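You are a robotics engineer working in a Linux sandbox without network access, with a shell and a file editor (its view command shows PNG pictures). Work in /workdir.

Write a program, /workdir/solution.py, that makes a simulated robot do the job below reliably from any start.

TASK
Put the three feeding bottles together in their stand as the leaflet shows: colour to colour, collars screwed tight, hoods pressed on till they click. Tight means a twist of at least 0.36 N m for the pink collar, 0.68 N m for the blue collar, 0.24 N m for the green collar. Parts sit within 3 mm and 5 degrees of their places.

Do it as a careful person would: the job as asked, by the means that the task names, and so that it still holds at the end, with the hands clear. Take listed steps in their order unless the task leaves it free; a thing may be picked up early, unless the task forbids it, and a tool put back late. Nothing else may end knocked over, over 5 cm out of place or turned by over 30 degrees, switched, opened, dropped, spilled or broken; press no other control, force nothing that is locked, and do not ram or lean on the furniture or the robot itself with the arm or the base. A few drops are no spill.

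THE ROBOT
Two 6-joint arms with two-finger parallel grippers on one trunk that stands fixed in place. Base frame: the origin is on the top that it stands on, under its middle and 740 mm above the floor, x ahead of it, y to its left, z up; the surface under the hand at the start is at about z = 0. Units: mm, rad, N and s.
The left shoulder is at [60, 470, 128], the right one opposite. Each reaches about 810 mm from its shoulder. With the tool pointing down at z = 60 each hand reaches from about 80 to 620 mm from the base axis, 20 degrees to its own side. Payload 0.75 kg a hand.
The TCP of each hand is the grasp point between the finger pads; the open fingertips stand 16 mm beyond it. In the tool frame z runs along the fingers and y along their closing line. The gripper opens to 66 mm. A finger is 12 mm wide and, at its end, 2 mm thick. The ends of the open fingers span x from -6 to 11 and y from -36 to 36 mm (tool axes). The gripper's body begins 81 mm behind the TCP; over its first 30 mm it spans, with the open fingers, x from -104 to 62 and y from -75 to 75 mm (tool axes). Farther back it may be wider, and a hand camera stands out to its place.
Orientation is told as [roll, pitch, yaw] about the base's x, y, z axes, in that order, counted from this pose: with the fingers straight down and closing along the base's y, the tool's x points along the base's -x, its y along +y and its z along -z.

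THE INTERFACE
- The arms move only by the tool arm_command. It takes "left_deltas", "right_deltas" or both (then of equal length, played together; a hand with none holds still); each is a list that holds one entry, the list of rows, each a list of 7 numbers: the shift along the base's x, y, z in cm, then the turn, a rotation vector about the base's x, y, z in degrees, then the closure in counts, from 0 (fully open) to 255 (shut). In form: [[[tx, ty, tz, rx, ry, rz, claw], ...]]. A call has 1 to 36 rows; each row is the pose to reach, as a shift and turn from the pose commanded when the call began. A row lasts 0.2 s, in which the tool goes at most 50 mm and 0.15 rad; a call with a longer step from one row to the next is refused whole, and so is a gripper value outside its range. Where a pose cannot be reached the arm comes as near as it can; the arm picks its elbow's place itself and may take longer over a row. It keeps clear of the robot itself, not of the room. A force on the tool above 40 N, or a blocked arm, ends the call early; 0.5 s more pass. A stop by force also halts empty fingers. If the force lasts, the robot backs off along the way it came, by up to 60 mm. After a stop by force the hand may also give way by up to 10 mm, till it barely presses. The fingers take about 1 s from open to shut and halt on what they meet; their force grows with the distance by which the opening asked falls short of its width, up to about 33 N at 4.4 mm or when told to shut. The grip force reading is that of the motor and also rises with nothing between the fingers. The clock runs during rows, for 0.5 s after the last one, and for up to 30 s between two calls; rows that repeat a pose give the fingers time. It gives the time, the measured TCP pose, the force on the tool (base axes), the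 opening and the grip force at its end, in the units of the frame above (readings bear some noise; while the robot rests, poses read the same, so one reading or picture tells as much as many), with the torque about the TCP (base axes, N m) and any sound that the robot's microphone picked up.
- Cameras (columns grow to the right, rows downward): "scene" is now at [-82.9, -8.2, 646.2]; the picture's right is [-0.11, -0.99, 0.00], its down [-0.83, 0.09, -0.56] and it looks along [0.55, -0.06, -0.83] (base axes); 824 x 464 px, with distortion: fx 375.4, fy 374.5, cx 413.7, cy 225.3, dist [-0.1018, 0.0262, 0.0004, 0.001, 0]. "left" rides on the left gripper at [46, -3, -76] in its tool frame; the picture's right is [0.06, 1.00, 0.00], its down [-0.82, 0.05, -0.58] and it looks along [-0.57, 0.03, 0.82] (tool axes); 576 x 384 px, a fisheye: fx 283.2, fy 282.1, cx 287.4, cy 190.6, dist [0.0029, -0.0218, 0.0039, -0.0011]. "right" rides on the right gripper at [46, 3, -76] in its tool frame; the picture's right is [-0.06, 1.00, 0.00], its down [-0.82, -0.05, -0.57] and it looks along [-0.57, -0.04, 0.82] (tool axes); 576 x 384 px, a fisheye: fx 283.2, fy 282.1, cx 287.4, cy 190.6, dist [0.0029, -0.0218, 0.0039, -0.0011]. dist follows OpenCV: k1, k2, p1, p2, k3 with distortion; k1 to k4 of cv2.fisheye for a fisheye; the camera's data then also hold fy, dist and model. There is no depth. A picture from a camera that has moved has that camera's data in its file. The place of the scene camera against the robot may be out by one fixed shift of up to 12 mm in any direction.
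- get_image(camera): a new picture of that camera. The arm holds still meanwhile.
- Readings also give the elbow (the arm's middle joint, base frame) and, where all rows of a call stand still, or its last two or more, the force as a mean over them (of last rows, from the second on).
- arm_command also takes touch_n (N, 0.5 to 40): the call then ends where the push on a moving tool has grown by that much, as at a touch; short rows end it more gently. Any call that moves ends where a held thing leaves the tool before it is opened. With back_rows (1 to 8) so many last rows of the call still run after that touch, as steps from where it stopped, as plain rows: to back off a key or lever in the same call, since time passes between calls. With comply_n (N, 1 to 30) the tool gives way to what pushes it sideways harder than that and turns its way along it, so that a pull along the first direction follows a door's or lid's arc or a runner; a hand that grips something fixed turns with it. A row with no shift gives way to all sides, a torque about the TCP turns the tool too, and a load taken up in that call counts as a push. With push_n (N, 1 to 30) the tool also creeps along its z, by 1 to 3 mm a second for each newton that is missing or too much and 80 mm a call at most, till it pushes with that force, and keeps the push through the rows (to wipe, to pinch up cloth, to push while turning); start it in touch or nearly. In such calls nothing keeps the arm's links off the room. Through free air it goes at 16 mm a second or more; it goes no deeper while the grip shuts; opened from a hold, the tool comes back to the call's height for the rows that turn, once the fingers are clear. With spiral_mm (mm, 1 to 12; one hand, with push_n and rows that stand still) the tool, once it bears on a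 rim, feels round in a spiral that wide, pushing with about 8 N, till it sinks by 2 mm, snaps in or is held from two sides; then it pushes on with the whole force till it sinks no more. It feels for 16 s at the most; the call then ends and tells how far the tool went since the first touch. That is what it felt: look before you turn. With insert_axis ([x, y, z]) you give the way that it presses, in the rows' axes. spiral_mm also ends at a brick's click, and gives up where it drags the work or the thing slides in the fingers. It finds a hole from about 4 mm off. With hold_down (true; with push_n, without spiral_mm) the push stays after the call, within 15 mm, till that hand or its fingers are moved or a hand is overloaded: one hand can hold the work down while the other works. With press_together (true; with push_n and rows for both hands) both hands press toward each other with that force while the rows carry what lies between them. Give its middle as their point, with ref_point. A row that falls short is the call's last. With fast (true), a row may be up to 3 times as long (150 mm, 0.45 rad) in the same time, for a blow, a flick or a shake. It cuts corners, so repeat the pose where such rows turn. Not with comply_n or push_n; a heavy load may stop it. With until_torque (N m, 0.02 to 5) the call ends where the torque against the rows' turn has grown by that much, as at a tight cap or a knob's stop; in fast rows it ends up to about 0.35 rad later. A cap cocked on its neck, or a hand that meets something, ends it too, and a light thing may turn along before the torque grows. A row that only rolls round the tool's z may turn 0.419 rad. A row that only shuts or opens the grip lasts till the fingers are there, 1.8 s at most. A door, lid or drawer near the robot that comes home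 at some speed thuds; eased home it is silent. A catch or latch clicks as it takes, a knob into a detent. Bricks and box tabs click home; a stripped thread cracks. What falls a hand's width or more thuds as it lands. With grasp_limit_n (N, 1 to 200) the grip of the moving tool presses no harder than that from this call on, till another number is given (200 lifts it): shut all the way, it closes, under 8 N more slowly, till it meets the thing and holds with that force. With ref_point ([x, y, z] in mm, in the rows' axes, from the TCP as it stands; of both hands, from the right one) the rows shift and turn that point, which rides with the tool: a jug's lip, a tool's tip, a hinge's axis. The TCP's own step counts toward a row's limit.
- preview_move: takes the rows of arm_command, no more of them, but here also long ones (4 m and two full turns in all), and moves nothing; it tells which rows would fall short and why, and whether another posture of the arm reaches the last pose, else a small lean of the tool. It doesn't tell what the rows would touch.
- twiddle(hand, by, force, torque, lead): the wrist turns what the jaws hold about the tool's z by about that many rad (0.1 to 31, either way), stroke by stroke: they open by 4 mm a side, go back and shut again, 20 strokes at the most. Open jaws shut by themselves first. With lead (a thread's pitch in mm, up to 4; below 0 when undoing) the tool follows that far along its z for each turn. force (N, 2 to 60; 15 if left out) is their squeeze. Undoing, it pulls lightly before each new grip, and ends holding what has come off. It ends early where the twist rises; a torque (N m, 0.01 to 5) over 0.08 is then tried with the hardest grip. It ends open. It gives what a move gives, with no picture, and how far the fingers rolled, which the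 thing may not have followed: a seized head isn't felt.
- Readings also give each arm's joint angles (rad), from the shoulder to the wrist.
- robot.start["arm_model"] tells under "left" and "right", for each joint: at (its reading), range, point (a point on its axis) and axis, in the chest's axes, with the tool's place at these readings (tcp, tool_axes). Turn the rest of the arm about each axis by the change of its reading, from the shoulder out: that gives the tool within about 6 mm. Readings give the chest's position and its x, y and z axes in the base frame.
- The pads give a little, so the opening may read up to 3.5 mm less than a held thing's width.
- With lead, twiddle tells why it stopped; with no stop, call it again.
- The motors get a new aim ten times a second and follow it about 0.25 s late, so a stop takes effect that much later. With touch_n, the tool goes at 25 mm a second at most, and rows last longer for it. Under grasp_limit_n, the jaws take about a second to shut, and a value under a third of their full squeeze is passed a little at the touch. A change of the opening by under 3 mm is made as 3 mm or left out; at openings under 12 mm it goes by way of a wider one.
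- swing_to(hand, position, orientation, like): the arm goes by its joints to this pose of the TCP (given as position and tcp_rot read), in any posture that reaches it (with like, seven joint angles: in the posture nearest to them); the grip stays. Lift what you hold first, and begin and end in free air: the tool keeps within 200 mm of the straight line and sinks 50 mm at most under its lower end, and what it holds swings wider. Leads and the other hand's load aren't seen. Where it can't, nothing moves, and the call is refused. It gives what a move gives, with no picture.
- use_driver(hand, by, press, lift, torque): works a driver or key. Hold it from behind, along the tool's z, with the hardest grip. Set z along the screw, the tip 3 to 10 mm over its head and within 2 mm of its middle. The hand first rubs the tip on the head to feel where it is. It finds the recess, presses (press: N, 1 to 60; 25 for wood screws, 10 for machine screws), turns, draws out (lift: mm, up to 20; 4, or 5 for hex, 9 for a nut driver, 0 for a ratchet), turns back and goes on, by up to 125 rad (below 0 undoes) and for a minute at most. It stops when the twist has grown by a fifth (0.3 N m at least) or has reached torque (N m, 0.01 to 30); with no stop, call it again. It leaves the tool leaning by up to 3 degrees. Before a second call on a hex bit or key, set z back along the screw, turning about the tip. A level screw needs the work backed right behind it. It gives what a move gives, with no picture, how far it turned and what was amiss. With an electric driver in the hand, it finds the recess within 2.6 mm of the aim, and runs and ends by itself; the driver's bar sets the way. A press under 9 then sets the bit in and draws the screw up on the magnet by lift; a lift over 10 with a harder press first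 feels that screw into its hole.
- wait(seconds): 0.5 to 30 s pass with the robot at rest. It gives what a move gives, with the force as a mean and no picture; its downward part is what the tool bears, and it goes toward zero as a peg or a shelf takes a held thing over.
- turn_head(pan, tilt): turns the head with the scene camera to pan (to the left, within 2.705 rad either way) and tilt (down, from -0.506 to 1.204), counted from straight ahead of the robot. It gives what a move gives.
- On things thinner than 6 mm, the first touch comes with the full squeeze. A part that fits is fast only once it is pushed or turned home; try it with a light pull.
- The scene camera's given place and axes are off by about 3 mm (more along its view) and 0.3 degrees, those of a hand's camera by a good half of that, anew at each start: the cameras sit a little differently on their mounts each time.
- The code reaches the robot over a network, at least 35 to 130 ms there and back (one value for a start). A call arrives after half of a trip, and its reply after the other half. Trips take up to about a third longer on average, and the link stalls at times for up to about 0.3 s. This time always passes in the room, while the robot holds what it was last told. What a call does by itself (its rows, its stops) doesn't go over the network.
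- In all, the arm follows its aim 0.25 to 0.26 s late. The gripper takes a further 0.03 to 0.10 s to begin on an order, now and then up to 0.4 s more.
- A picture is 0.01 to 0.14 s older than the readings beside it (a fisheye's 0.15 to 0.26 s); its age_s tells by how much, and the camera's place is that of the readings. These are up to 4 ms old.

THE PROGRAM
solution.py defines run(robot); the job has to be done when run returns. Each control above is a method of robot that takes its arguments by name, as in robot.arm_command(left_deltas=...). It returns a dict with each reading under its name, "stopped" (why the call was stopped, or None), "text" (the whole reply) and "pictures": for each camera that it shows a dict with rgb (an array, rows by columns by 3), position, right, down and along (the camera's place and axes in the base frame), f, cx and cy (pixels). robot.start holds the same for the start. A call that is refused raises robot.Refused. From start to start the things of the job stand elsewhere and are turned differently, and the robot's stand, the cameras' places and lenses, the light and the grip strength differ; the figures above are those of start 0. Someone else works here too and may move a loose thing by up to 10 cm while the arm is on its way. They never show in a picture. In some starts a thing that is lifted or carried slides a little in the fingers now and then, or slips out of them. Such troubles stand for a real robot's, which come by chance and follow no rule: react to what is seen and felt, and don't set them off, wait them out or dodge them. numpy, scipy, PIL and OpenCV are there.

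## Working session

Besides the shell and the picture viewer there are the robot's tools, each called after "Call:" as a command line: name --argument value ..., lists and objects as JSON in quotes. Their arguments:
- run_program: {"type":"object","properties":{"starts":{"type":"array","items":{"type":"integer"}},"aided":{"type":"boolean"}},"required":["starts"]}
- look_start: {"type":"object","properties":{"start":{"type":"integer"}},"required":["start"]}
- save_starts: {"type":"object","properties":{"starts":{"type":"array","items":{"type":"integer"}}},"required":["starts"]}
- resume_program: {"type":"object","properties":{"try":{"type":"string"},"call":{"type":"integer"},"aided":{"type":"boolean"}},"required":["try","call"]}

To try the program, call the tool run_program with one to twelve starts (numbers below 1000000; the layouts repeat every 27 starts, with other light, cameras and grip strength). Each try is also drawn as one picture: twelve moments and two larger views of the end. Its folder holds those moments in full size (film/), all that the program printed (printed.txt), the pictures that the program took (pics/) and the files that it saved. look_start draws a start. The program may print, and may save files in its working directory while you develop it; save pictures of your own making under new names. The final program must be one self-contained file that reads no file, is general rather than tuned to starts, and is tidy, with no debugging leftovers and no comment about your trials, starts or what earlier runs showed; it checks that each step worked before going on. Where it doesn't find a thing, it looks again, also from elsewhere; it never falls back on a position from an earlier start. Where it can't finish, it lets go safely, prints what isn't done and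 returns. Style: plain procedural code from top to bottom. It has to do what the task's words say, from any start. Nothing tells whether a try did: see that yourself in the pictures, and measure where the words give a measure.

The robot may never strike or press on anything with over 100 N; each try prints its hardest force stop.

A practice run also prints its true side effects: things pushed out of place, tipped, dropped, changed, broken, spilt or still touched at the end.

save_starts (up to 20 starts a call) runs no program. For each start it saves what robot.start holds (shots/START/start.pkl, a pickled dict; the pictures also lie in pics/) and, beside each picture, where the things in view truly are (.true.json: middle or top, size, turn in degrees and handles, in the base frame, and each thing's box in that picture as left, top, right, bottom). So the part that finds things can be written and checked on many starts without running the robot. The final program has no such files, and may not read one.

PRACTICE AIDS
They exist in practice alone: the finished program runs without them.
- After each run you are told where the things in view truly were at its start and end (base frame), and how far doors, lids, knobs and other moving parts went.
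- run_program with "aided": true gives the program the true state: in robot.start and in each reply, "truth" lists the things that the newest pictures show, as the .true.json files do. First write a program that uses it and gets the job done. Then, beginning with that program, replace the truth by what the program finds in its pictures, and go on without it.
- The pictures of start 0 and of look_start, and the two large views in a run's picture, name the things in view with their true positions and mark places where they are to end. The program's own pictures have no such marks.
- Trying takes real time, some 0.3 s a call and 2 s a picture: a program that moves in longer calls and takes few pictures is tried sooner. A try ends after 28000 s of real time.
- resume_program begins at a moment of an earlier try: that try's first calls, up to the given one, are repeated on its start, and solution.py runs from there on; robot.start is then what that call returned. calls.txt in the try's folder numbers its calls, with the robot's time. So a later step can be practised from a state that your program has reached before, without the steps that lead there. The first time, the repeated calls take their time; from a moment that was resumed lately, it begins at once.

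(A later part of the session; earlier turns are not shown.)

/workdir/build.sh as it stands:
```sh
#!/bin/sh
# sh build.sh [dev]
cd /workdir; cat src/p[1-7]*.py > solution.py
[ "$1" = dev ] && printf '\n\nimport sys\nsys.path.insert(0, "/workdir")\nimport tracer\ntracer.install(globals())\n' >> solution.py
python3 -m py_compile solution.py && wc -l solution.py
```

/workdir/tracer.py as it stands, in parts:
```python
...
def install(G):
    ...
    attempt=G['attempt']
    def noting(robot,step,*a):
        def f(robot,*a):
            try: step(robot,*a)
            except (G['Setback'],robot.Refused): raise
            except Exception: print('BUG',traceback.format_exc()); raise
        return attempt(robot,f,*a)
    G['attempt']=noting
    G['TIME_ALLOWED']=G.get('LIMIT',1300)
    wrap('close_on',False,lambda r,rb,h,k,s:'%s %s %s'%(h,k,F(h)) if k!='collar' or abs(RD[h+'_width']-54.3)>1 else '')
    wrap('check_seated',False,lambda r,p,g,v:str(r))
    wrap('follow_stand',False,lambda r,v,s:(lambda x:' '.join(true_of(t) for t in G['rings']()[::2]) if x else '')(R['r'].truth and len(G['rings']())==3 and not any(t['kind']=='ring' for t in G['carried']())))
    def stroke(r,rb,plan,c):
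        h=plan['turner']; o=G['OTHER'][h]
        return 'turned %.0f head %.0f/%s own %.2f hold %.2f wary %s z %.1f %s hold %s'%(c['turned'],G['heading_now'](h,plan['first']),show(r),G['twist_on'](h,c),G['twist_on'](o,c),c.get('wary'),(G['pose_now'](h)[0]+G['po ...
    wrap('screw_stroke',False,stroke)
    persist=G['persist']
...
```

```bash
cd /workdir; cat src/p5*.py
```

```text
# ---------------------------------------------------------------- planning

PARTS = ("bottle", "teat", "collar", "hood")    # in the leaflet's order
GRIP_POINT = np.array([3.0, 0.0, 8.0])          # the middle of the pads, in tool axes
APPROACH = 70                                   # how far a hand comes and goes along its fingers
GRIP_HEIGHT = {"ring": 17, "bottle": 86, "teat": 23.5, "collar": 11, "hood": 15}
OPENING = {"ring": 22, "bottle": 66, "teat": 46, "collar": 66, "hood": 66}
LIFT = {"ring": 80, "bottle": 52, "teat": 45, "collar": 62, "hood": 55}
SEAT = {"bottle": 0, "teat": 119, "collar": 117.5, "hood": 128}     # above the ring's foot
THREAD_DEPTH, THREAD_TURN = 6, 760              # mm and degrees from laid on to tight

# Cylinders (radius, from, to) that cover a thing at rest; circles of balls (spread, height, radius) in the hand.
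BULK = {"ring": [(32, 0, 22), (50, -10, 0)], "bottle": [(27, 0, 104), (20.5, 104, 125)],
        "teat": [(20.2, 0, 9), (14.6, 9, 27), (6, 27, 46)], "collar": [(27.5, 0, 23)],
        "hood": [(27, 0, 36), (21, 36, 48.5)]}
LOAD = {"ring": [(28, 6, 24)], "bottle": [(13, 13, 15), (0, 42, 29), (0, 76, 29), (0, 106, 24)],
        "teat": [(10, 7, 11), (0, 32, 15)], "collar": [(14, 11.5, 14)], "hood": [(13, 13, 15), (0, 26, 26)]}
NO_LOAD = np.zeros((0, 4))
HELD = {hand: [] for hand in HANDS}     # what a hand carries: each thing, with its foot and axis in tool axes
PEDESTALS = np.array([[60, side * 470, 100, 0, 0, 1, 115, 100] for side in (1, -1)])
BAND_IN_VIEW = 12       # from this tilt of the grip on, the hand's camera shows a bottle's band
MISFIRES = []           # hand, TCP and tool axes of each grip that has come to nothing
CHANCE = np.random.default_rng(1)


def without(things, some):
    return [t for t in things if not any(t is s for s in some)]


def rings():
    """The stand's rings, from one end to the other."""
    found = sorted((t for t in THINGS if t["kind"] == "ring"), key=name_of)
    if len(found) == 3:
        middle = min(found, key=lambda t: sum(np.linalg.norm(t["foot"] - o["foot"]) for o in found))
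        found = without(found, [middle])
        found.insert(1, middle)
    return found


def ring_of(colour):
    return next(ring for ring in rings() if ring["colour"] == colour)


def stack_of(colour, things=THINGS):
    """The parts that are seated over a ring, from the bottom up."""
    return sorted((t for t in things if t["ring"] == colour), key=lambda t: PARTS.index(t["kind"]))


def carried():
    return [thing for hand in HANDS for thing, _, _ in HELD[hand]]


def loose_parts():
    return without([t for t in THINGS if t["kind"] != "ring" and not t["ring"]], carried())


def seat_of(kind, ring):
    """A part as it sits in its place over a ring."""
    return {"kind": kind, "colour": "latex" if kind == "teat" else ring["colour"],
            "foot": ring["foot"] + SEAT[kind] * UP, "axis": UP, "ring": ring["colour"]}


def filled(stand, last="collar"):
    """The stand with all parts in it up to a kind."""
    return stand + [seat_of(kind, ring) for ring in stand for kind in PARTS[:PARTS.index(last) + 1]]


def obstacles(things):
    rows = [[*(t["foot"] + t["axis"] * (low + high) / 2), *t["axis"], radius, (high - low) / 2]
            for t in things for radius, low, high in BULK[t["kind"]]]
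    return np.array(rows + ROOM["cloth"]).reshape(-1, 8)


def load_balls(hand):
    rows = [[*(foot + frame_of(axis) @ [spread * np.cos(a), spread * np.sin(a), height]), radius]
            for thing, foot, axis in HELD[hand] for spread, height, radius in LOAD[thing["kind"]]
            for a in np.arange(6 if spread else 1) * np.pi / 3]
    return np.array(rows).reshape(-1, 4)


def clearance(centres, radii, things, floor_weight):
    """The least gap between each set of balls and the things and the room."""
    gaps = cylinder_distances(centres, obstacles(things))
    for box in ("leaflet", "easel"):
        gaps = np.minimum(gaps, box_distances(centres, ROOM[box]) - 8)
    gaps[..., :-ON_LINKS] = np.minimum(gaps[..., :-ON_LINKS], cylinder_distances(centres[..., :-ON_LINKS, :], PEDESTALS))
    floor = np.minimum(centres[..., 2], box_distances(centres, ROOM["mat"]))
    return np.minimum(gaps - radii, floor_weight * (floor - radii)).min(-1)


def stations(hand, tcp, axes, lift):
    """The joints at a grip, on the way to it, and lifted from it."""
    back = APPROACH * axes[..., 2]
    places = [tcp, tcp - back / 2, tcp - back] + [tcp + share * lift * UP for share in (0.5, 1) if lift]
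    return inverse(ARM[hand], np.array(places), axes)


def rate_grips(hand, tcp, axes, opening, lift, things, touched, least=2):
    """How well a hand can come to each of some poses and lift from there; 0 where it can't."""
    joints = stations(hand, tcp, axes, lift)
    room, gap = joint_room(joints).min(0) + 0.01 * (2 - least), np.full(len(tcp), 22.0)
    for station in joints:
        left = (room > 0) & (gap > least)
        if left.any():
            centres, radii = arm_balls(hand, station[left], opening)
            gap[left] = np.min([gap[left], clearance(centres, radii, without(things, touched), 3), np.min(
                cylinder_distances(centres[:, ON_FINGERS:], obstacles(touched)) - radii[ON_FINGERS:], 1)], 0)
    return (room > 0) * (gap > least) * (12 * np.log1p(np.maximum(gap, 0) / 4) + 25 * np.clip(room, 0, 0.3))


def is_over(thing, other):
    return np.linalg.norm((middle_of(thing) - other["foot"])[:2]) < 25


def rate_at(hand, place, tcp, axes, things, least=2):
    """Rates grips on a part at this place, where the fingers may come near it and the parts under it."""
    touched = [place] + [t for t in things if t["ring"] and is_over(place, t)]
    return rate_grips(hand, tcp, axes, OPENING[place["kind"]], LIFT[place["kind"]], things, touched, least)


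TILTS = np.r_[-22.5:46:7.5, 50, 54, 57.5, 61, 64, 68, 75:151:7.5]     # finest where the arms reach farthest
HEADINGS = np.arange(0, 360, 7.5)
GRIPS = tool_axes(*combinations(TILTS, HEADINGS)[::-1])     # relative to an upright part


def grip_tcp(thing, axes):
    spot = GRIP_POINT + [0, 0, 4 * thing.get("far", False)]
    return thing["foot"] + thing["axis"] * GRIP_HEIGHT[thing["kind"]] - axes @ spot


def grip_table(hand, place, things):
    """The rating of each grip on a part, by tilt and heading against its axis."""
    axes = frame_of(place["axis"]) @ GRIPS
    tcp = grip_tcp(place, axes)
    merit = rate_at(hand, place, tcp, axes, things)
    for _, spot, turned in (misfire for misfire in MISFIRES if misfire[0] == hand):
        unlike = np.sum((axes - turned) ** 2, (1, 2)) / 0.3 + np.sum((tcp - spot) ** 2, 1) / 400
        merit *= 1 - 0.5 * np.exp(-unlike)
    return merit.reshape(len(TILTS), -1)


def best_link(thing, goal, things):
    """Merit, hand and tool axes of the best grip that takes a part from where it is to a goal."""
    best, link = 0, (0, None, None)
    for hand in HANDS:
        here = grip_table(hand, thing, things)
        if here.any():
            a, b = here.max(1), grip_table(hand, goal, without(things, [thing])).max(1)
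            merit = a * b / (a + b + 1e-9) * (1 - np.abs(TILTS - 20) / 250)
            if thing["kind"] == "bottle" and goal["ring"]:
                merit *= TILTS > BAND_IN_VIEW
            liking = merit * np.where(TILTS > 38, 0.7, 1)
            i = liking.argmax()
            if liking[i] > best:
                best, link = liking[i], (merit[i], hand, frame_of(thing["axis"]) @ GRIPS[i * len(HEADINGS) + here[i].argmax()])
    return link


def placing_pose(hand, goal, thing, foot, axis):
    """The best TCP and tool axes that bring a part, which sits so in the hand, to a goal; None if there are none."""
    axes = frame_of(goal["axis"]) @ about(2, np.radians(HEADINGS)) @ frame_of(axis).T
    merit = rate_at(hand, goal, goal["foot"] - axes @ foot, axes, without(THINGS, [thing]))
    best = axes[merit.argmax()]
    return (goal["foot"] - best @ foot, best) if merit.any() else None


def watching_joints(hand, seat, poses):
    """Joints with which a hand's camera shows a seat from the side, clear of the other hand's poses; or None."""
    other, target = OTHER[hand], seat["foot"] + 35 * UP
    centres, radii = arm_balls(other, np.vstack([joints_now(other)] + [stations(other, *pose, 60) for pose in poses]), 66)
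    headings, tilts, distances = combinations(ARM[hand]["sense"] * np.arange(34, 147, 14), [18, 30, 42], [220, 270, 330])
    axes = tool_axes(headings, tilts)
    tcp = target - distances[:, None] * (axes @ unit(np.array([-1, 0, 1]))) - axes @ MOUNT[hand][0]
    joints = np.vstack([joints_now(hand), inverse(ARM[hand], tcp, axes)])
    tcp, axes = forward(ARM[hand], joints)[:2]
    rays = target - tcp - axes @ MOUNT[hand][0]
    x, y, z = np.einsum("ni,nij->jn", unit(rays), axes)
    balls = arm_balls(hand, joints, 66)
    gaps = np.minimum(clearance(*balls, without(THINGS, carried()), 0.6),
                      ball_gaps(*balls, centres.reshape(-1, 3), np.tile(radii, len(centres))) - 15)
    gaps[0] += 6
    across = unit(np.cross(UP, rings()[2]["foot"] - rings()[0]["foot"]))
    merit = (unit(rays) @ across) ** 2 / np.maximum(np.linalg.norm(rays, axis=1), 240) * np.r_[1.45, np.ones(len(tilts))]
    merit *= (np.abs(np.degrees(np.arctan2(-x, z)) - 45) < 15) & (np.abs(y) < 0.45) & (gaps > 22) & (joint_room(joints) > 0.05)
    return joints[merit.argmax()] if merit.any() else None


def off_stand(points, stand):
    """Level distance from the line between the outer rings."""
    a, b = stand[0]["foot"][:2], stand[2]["foot"][:2]
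    along = np.clip((points[..., :2] - a) @ (b - a) / np.sum((b - a) ** 2), 0, 1)
    return np.linalg.norm(points[..., :2] - a - along[..., None] * (b - a), axis=-1)


def free_places(thing, stand, axes, hands, for_both=False):
    """Places on the mat where these hands, or both, can let a part wait with one of some axes; the best first."""
    spots = np.column_stack(combinations(np.arange(330, 641, 15.0), np.arange(-450, 451, 15.0), [MAT_TOP + 20]))
    others = obstacles(without(THINGS, [thing]))
    others[:, 6] += 0.15 * others[:, 7]
    room = cylinder_distances(spots, others)
    reaches = [np.linalg.norm(spots - ARM[hand]["shoulder"], axis=1) for hand in (HANDS if for_both else hands)]
    reach = np.max(reaches, 0) if for_both else np.min(reaches, 0)
    merit = (np.minimum(room, 85) + 0.5 * np.minimum(off_stand(spots, stand), 210)
             - 0.03 * np.linalg.norm(spots - thing["foot"], axis=1) - 0.08 * np.abs(spots[:, 0] - 470))
    merit *= (on_mat(spots) > 34) & (off_stand(spots, stand) > 105) & (room > 42) & (reach < 740)
    merit *= (np.linalg.norm((spots - middle_of(thing))[:, :2], axis=1) > 30) & (off_stand(spots, rings()) > 105)
    places = []
    while merit.max() > 0 and len(places) < 24:
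        spot = spots[merit.argmax()]
        merit *= np.linalg.norm(spots - spot, axis=1) > 44
        for axis in axes:
            foot = spot - axis * HEIGHT[thing["kind"]] / 2
            foot[2] = MAT_TOP - lowest_point(thing["kind"], axis)
            places.append({"kind": thing["kind"], "colour": thing["colour"], "foot": foot, "axis": axis, "ring": None})
    return places


def is_vacant(place):
    return cylinder_distances(hull_points(place), obstacles(without(THINGS, carried()))).min() > 4


def reaches_seat(place, part, stand):
    """Whether a part can be taken from a place straight to a seat in this stand when its turn comes."""
    kind = part["kind"]
    later = filled(stand, kind) + [t for t in without(loose_parts(), [part]) if PARTS.index(t["kind"]) >= PARTS.index(kind)]
    return any(best_link(place, seat_of(kind, ring), later)[0] > 4
               for ring in stand if part.get("for", part["colour"]) in (ring["colour"], "latex"))


def settled(place):
    """Where a part ends that is let go at a place: one that leans a little on the mat drops upright."""
    if lean_of(place["axis"]) > 20 or on_mat(place["foot"]) < 28:
        return place
    return dict(place, foot=np.append(place["foot"][:2], MAT_TOP), axis=UP)


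def waiting_place(part, stand, lying=False, last_stop=True):
    """A place to which a part can be moved now, upright or on its side; from the last stop it gets to its seat."""
    hands = [hand for hand in HANDS if grip_table(hand, part, THINGS).any()]
    leaning = [unit(UP + lean * unit((part["foot"] - ARM[hand]["shoulder"]) * [1, 1, 0])) for hand in hands for lean in (0.15, 0.3)]
    stances = [postures(part["kind"], True)[2::3]] if lying else [[UP]] + [leaning] * (part["kind"] != "bottle")
    for axes, for_both in product(stances, (False, True)) if hands else ():
        for place in free_places(part, stand, axes, hands, for_both):
            if best_link(part, place, THINGS)[0] > 3 and (not last_stop or reaches_seat(settled(place), part, stand)):
                return place
    return None


def bearing(hand, point):
    x, y, _ = point - ARM[hand]["shoulder"]
    return np.degrees(np.arctan2(y, x))


def screw_plan(ring, things):
    """How one hand holds a bottle while the other turns its collar: the turner's tilt, first heading and stroke."""
    touched = stack_of(ring["colour"], things)
    best, plan = 0, None
    for turner in HANDS:
        holder = OTHER[turner]
        tilts, headings = combinations([4, 11, 18, 25, 32], bearing(turner, ring["foot"]) + np.arange(-110, 111, 5))
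        axes = tool_axes(headings, tilts)
        tcp = ring["foot"] + (SEAT["collar"] + 8) * UP - axes @ GRIP_POINT
        joints = inverse(ARM[turner], tcp, axes)
        usable = (rate_grips(turner, tcp, axes, 66, 0, things, touched) > 10) & (joints[:, 1] < 1.13) & (joints[:, 2] > 0.6)
        if not usable.any():
            continue
        turning = arm_balls(turner, joints[usable], 66)
        leans, ways, heights = combinations([58, 67, 76, 85], bearing(holder, ring["foot"]) + np.arange(-60, 61, 6), [46, 58, 70, 82])
        hold_axes = tool_axes(ways, leans)
        hold_tcp = ring["foot"] + heights[:, None] * UP - hold_axes @ GRIP_POINT
        merit = rate_grips(holder, hold_tcp, hold_axes, 66, 0, things, touched)
        for i in np.argsort(-merit * (1 + 0.3 * np.sin(np.arange(len(merit)) ** 2)))[:min(20, np.sum(merit > 0))]:
            free = usable.copy()
            free[usable] = ball_gaps(*turning, *arm_balls(holder, inverse(ARM[holder], hold_tcp[i], hold_axes[i]), 54)) > 10
            runs = free.reshape(5, -1).astype(int)
            for k in range(1, runs.shape[1]):
                runs[:, k] *= runs[:, k - 1] + 1
            strokes = 5 * (runs.ravel() - 1)
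            worth = (strokes >= 20) * (np.minimum(strokes, 110) + 0.01 * strokes - 0.6 * tilts + 2.5 * merit[i])
            j = worth.argmax()
            if worth[j] > best:
                stroke = min(strokes[j], 110)
                best, plan = worth[j], {"turner": turner, "tilt": tilts[j], "stroke": stroke,
                                        "first": headings[j] - (strokes[j] - stroke) / 2,
                                        "hold_axes": hold_axes[i], "hold_height": heights[i], "hold_merit": merit[i]}
    return plan


def fit_for_work(stand, demand):
    """Whether both hands have room to work on all three bottles in a stand that stands so."""
    for ring in sorted(stand, key=lambda r: -r["foot"][0]):
        plan = screw_plan(ring, filled(stand))
        if not plan or plan["stroke"] < 55 * demand or plan["hold_merit"] < 15 * demand:
            return False
        tables = [grip_table(hand, seat_of("collar", ring), filled(stand)) for hand in HANDS]
        if min(np.sum(table.max(1) > 10) for table in tables) < 3 * demand:
            return False
    return True


def in_the_way(part, stand):
    """Whether a part lies where the stand is to go, or couldn't be brought to its seat there."""
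    return (stand[1] is not rings()[1] and off_stand(hull_points(part), stand).min() < 60) or not reaches_seat(part, part, stand)


def stand_places():
    """Places for the stand, lengthwise between the arms, each with a guess at the trouble it brings."""
    parts = np.array([[t["foot"] + t["axis"] * HEIGHT[t["kind"]] * share for share in (0.2, 0.8)] for t in loose_parts()])
    found = []
    for x, y, yaw in product((450, 462, 478, 500), (-110, -85, -60, -35, 35, 60, 85, 110), range(-30, 31, 10)):
        feet = np.array([x, y, PLATE_TOP]) + np.outer([-85, 0, 85], about(2, np.radians(yaw))[:, 0])
        if on_mat(feet).min() > 14 and box_distances(feet, ROOM["leaflet"]).min() > 58:
            stand = [dict(ring, foot=foot) for ring, foot in zip(rings(), feet)]
            crowding = np.sum(np.clip((120 - off_stand(parts.reshape(-1, 2, 3), stand).min(1)) / 35, 0, 1))
            awkward = (x - 450) / 50 + abs(abs(feet[2, 1]) - 48) / 30 + abs(yaw) / 50
            found.append((crowding + awkward + max(27 - on_mat(feet).min(), 0) / 8, stand))
    return sorted(found, key=lambda f: f[0])


def best_stand_place(demand):
    """The stand as it had best stand: fit for work, within reach, and with the fewest parts to move first."""
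    least, best, weighed = 99, None, 0
    for guess, stand in stand_places():
        if weighed >= 8 and least < 3 or weighed >= 20 or least < 0.3 * guess:
            break
        if fit_for_work(stand, demand):
            weighed += 1
            for goal in (stand, [dict(ring, foot=other["foot"]) for ring, other in zip(stand, stand[::-1])]):
                trouble = 0.3 * guess + (0 if stand_link(goal)[0] > 5 else 7)
                for part in loose_parts():
                    if trouble < least and in_the_way(part, goal):
                        trouble += 1 if trouble + 1 >= least or waiting_place(part, goal) else 4
                if trouble < least:
                    least, best = trouble, goal
    return best


def stand_link(goal):
    """Merit, hand and the two poses for carrying the stand to a goal by the wall of its middle ring."""
    stand = rings()
    headings, tilts, sides = combinations(np.arange(0, 360, 10), [-15, 0, 10, 20, 30], [-30, 30])
    axes = tool_axes(headings, tilts)
    tcp = grip_tcp(stand[1], axes) + sides[:, None] * axes[..., 1]
    yaws = [np.arctan2(*(s[2]["foot"] - s[0]["foot"])[1::-1]) for s in (stand, goal)]
    rotation = about(2, yaws[1] - yaws[0])
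    end = goal[1]["foot"] + (tcp - stand[1]["foot"]) @ rotation.T, rotation @ axes
    staying = [t for t in loose_parts() if off_stand(hull_points(t), goal).min() >= 60]
    best = 0, None, None, None
    for hand in HANDS:
        a = rate_grips(hand, tcp, axes, OPENING["ring"], LIFT["ring"], staying + stand, [stand[1]])
        b = rate_grips(hand, *end, OPENING["ring"], LIFT["ring"], staying + goal, [goal[1]])
        merit = a * b / (a + b + 1e-9) * (1 - np.abs(tilts - 10) / 100)
        i = merit.argmax()
        if merit[i] > best[0]:
            best = merit[i], hand, (tcp[i], axes[i]), (end[0][i], end[1][i])
    return best


def travel_gaps(hand, joints):
    """The room around an arm on its way, with what it carries."""
    balls = arm_balls(hand, joints, opening_now(hand) if HELD[hand] else 66, load_balls(hand))
    other = arm_balls(OTHER[hand], joints_now(OTHER[hand]), 66)
    return np.minimum(clearance(*balls, without(THINGS, carried()), 0.6), ball_gaps(*balls, *other) - 8)


def route(hand, goal):
    """Corners of a free way from the arm's joints to others; None if none is found."""
    arm, ends = ARM[hand], np.array([joints_now(hand), goal])
    tcp, axes = forward(arm, ends)[:2]
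    inward = unit((arm["shoulder"] - tcp) * [1, 1, 0])
    nodes = [inverse(arm, tcp + rise * UP + pull * inward - back * axes[..., 2], axes)
             for rise, pull, back in product((0, 40, 100, 180), (0, 60, 150), (0, 60))][1:]
    nodes.append(ends[0] + CHANCE.random((40, 6)) * (ends[1] - ends[0]) + CHANCE.normal([0, -0.35, 0, 0, 0, 0], 0.2, (40, 6)))
    nodes = np.vstack([ends, np.clip(np.vstack(nodes), JOINT_LOW, JOINT_HIGH)])
    gaps = travel_gaps(hand, nodes)
    places, turned = forward(arm, nodes)[:2]
    swings = np.arccos(np.clip((np.einsum("aij,bij->ab", turned, turned) - 1) / 2, -1, 1))
    cost = (np.hypot(np.linalg.norm(places - places[:, None], axis=2) / 42, swings / 0.13)
            + np.abs(nodes - nodes[:, None]).max(2) + 1 + np.maximum(30 - gaps, 0) / 10)
    cost[:, gaps < min(gaps[:2].min(), 14)] = np.inf
    free = set()
    for _ in range(400):
        before = dijkstra(cost, indices=0, return_predecessors=True)[1]
        if before[1] < 0:
            break
        way = [1]
        while way[0] != 0:
            way.insert(0, before[way[0]])
        for a, b in zip(way, way[1:]):
            if (a, b) not in free:
                joints = np.linspace(nodes[a], nodes[b], int(4 * cost[a, b]))
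                away = np.linalg.norm(forward(arm, joints)[0][:, None] - tcp, axis=2)
                if np.any(travel_gaps(hand, joints) < np.minimum((gaps[:2] - 2 + 0.12 * away).min(1), 16)):
                    cost[a, b] = np.inf
                    break
                free.add((a, b))
        else:
            return nodes[way]
    return None
```

```bash
cd /workdir; sh build.sh dev; export OMP_NUM_THREADS=1; (timeout 500 python3 fake.py 0 8 > /tmp/o8.txt 2>&1 &  timeout 500 python3 fake.py 0 13 > /tmp/o13.txt 2>&1; wait); tail -3 /tmp/o8.txt /tmp/o13.txt; for n in 8 13; do grep -c "FAKE" /tmp/f$n/out.txt; grep "ease ->" /tmp/f$n/out.txt | awk 'NR%3==0' | cut -c1-70 | head -12; done
```

```text
2304 solution.py
0
 496   643     ease -> miss [ 0.7 -0.9 -1.7] turn 0.3 F [0.0 0.0 1.8] 
 507   653     ease -> miss [ 1.2 -0.0 -1.8] turn 0.5 F [0.0 0.0 8.3] 
 518   664     ease -> miss [ 0.2  0.5 -2.0] turn 1.3 F [0.0 0.0 3.1] 
 528   673     ease -> miss [ 0.1 -0.1 -2.0] turn 0.1 F [0.0 0.0 2.6] 
 569   710     ease -> miss [-0.0 -0.6 -1.8] turn 0.4 F [0.0 0.0 5.4] 
 580   720     ease -> miss [-0.5 -1.4 -2.2] turn 4.2 F [0.0 0.0 0.0] 
 591   731     ease -> miss [ 0.3  0.9 -1.9] turn 0.7 F [0.0 0.0 0.4] 
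 602   741     ease -> miss [ 0.2  0.1 -2.1] turn 1.0 F [0.0 0.0 1.4] 
 642   777     ease -> miss [-0.7 -0.5 -1.7] turn 3.0 F [0.0 0.0 1.4] 
 653   788     ease -> miss [ 0.2  0.4 -1.9] turn 0.6 F [0.0 0.0 2.6] 
 664   798     ease -> miss [ 0.3 -0.3 -2.0] turn 0.3 F [0.0 0.0 2.1] 
 675   808     ease -> miss [ 0.5 -0.9 -2.0] turn 0.1 F [0.0 0.0 1.3] 
0
 475   614     ease -> miss [ 0.6 -0.8 -1.6] turn 0.2 F [0.0 0.0 1.9] 
 485   624     ease -> miss [-0.9 -0.3 -1.9] turn 1.2 F [0.0 0.0 0.9] 
 496   635     ease -> miss [ 0.4 -0.6 -2.0] turn 0.7 F [0.0 0.0 0.8] 
 507   645     ease -> miss [ 0.2 -0.2 -1.8] turn 0.1 F [0.0 0.0 1.9] 
 548   682     ease -> miss [-0.3  0.9 -1.7] turn 1.5 F [0.0 0.0 0.4] 
 559   692     ease -> miss [-1.0 -0.9 -2.3] turn 0.8 F [0.0 0.0 1.5] 
 570   702     ease -> miss [ 0.4  0.7 -2.1] turn 0.3 F [0.0 0.0 0.9] 
 581   713     ease -> miss [ 0.9  0.4 -2.0] turn 0.7 F [0.0 0.0 1.8] 
 623   753     ease -> miss [-0.5 -0.3 -1.8] turn 0.7 F [0.0 0.0 1.8] 
 634   764     ease -> miss [ 0.5  0.1 -1.9] turn 0.2 F [0.0 0.0 3.1] 
 644   774     ease -> miss [ 0.7  0.4 -2.0] turn 0.9 F [0.0 0.0 6.3] 
 654   784     ease -> miss [ 0.3  0.1 -2.0] turn 0.2 F [0.0 0.0 2.9] 
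tail: option used in invalid context -- 3
```

```bash
cd /workdir; ls runs | tail -30 | tr '\n' ' '; echo; ls runs/022 runs/021 runs/020; for d in runs/022/*/; do echo -n "$d: "; tail -1 $d/out.txt 2>/dev/null | cut -c1-150; done; ls resume.txt; sed -i "s/G.get('LIMIT',1300)/G.get('LIMIT',1350)/" tracer.py
```

```text
018_start23 018_start26 018_start4 018_start5 018_start9 019_start13 019_start40 020_start0 020_start1 020_start2 020_start3 020_start4 020_start5 020_start6 020_start7 020_start8 020_start9 021_start1 022_start10 022_start11 022_start43 022_start44 022_start45 022_start46 022_start47 022_start48 022_start49 022_start50 022_start51 022_start52 
runs/022/*/: ls: cannot access 'runs/022': No such file or directory
ls: cannot access 'runs/021': No such file or directory
ls: cannot access 'runs/020': No such file or directory
ls: cannot access 'resume.txt': No such file or directory
```

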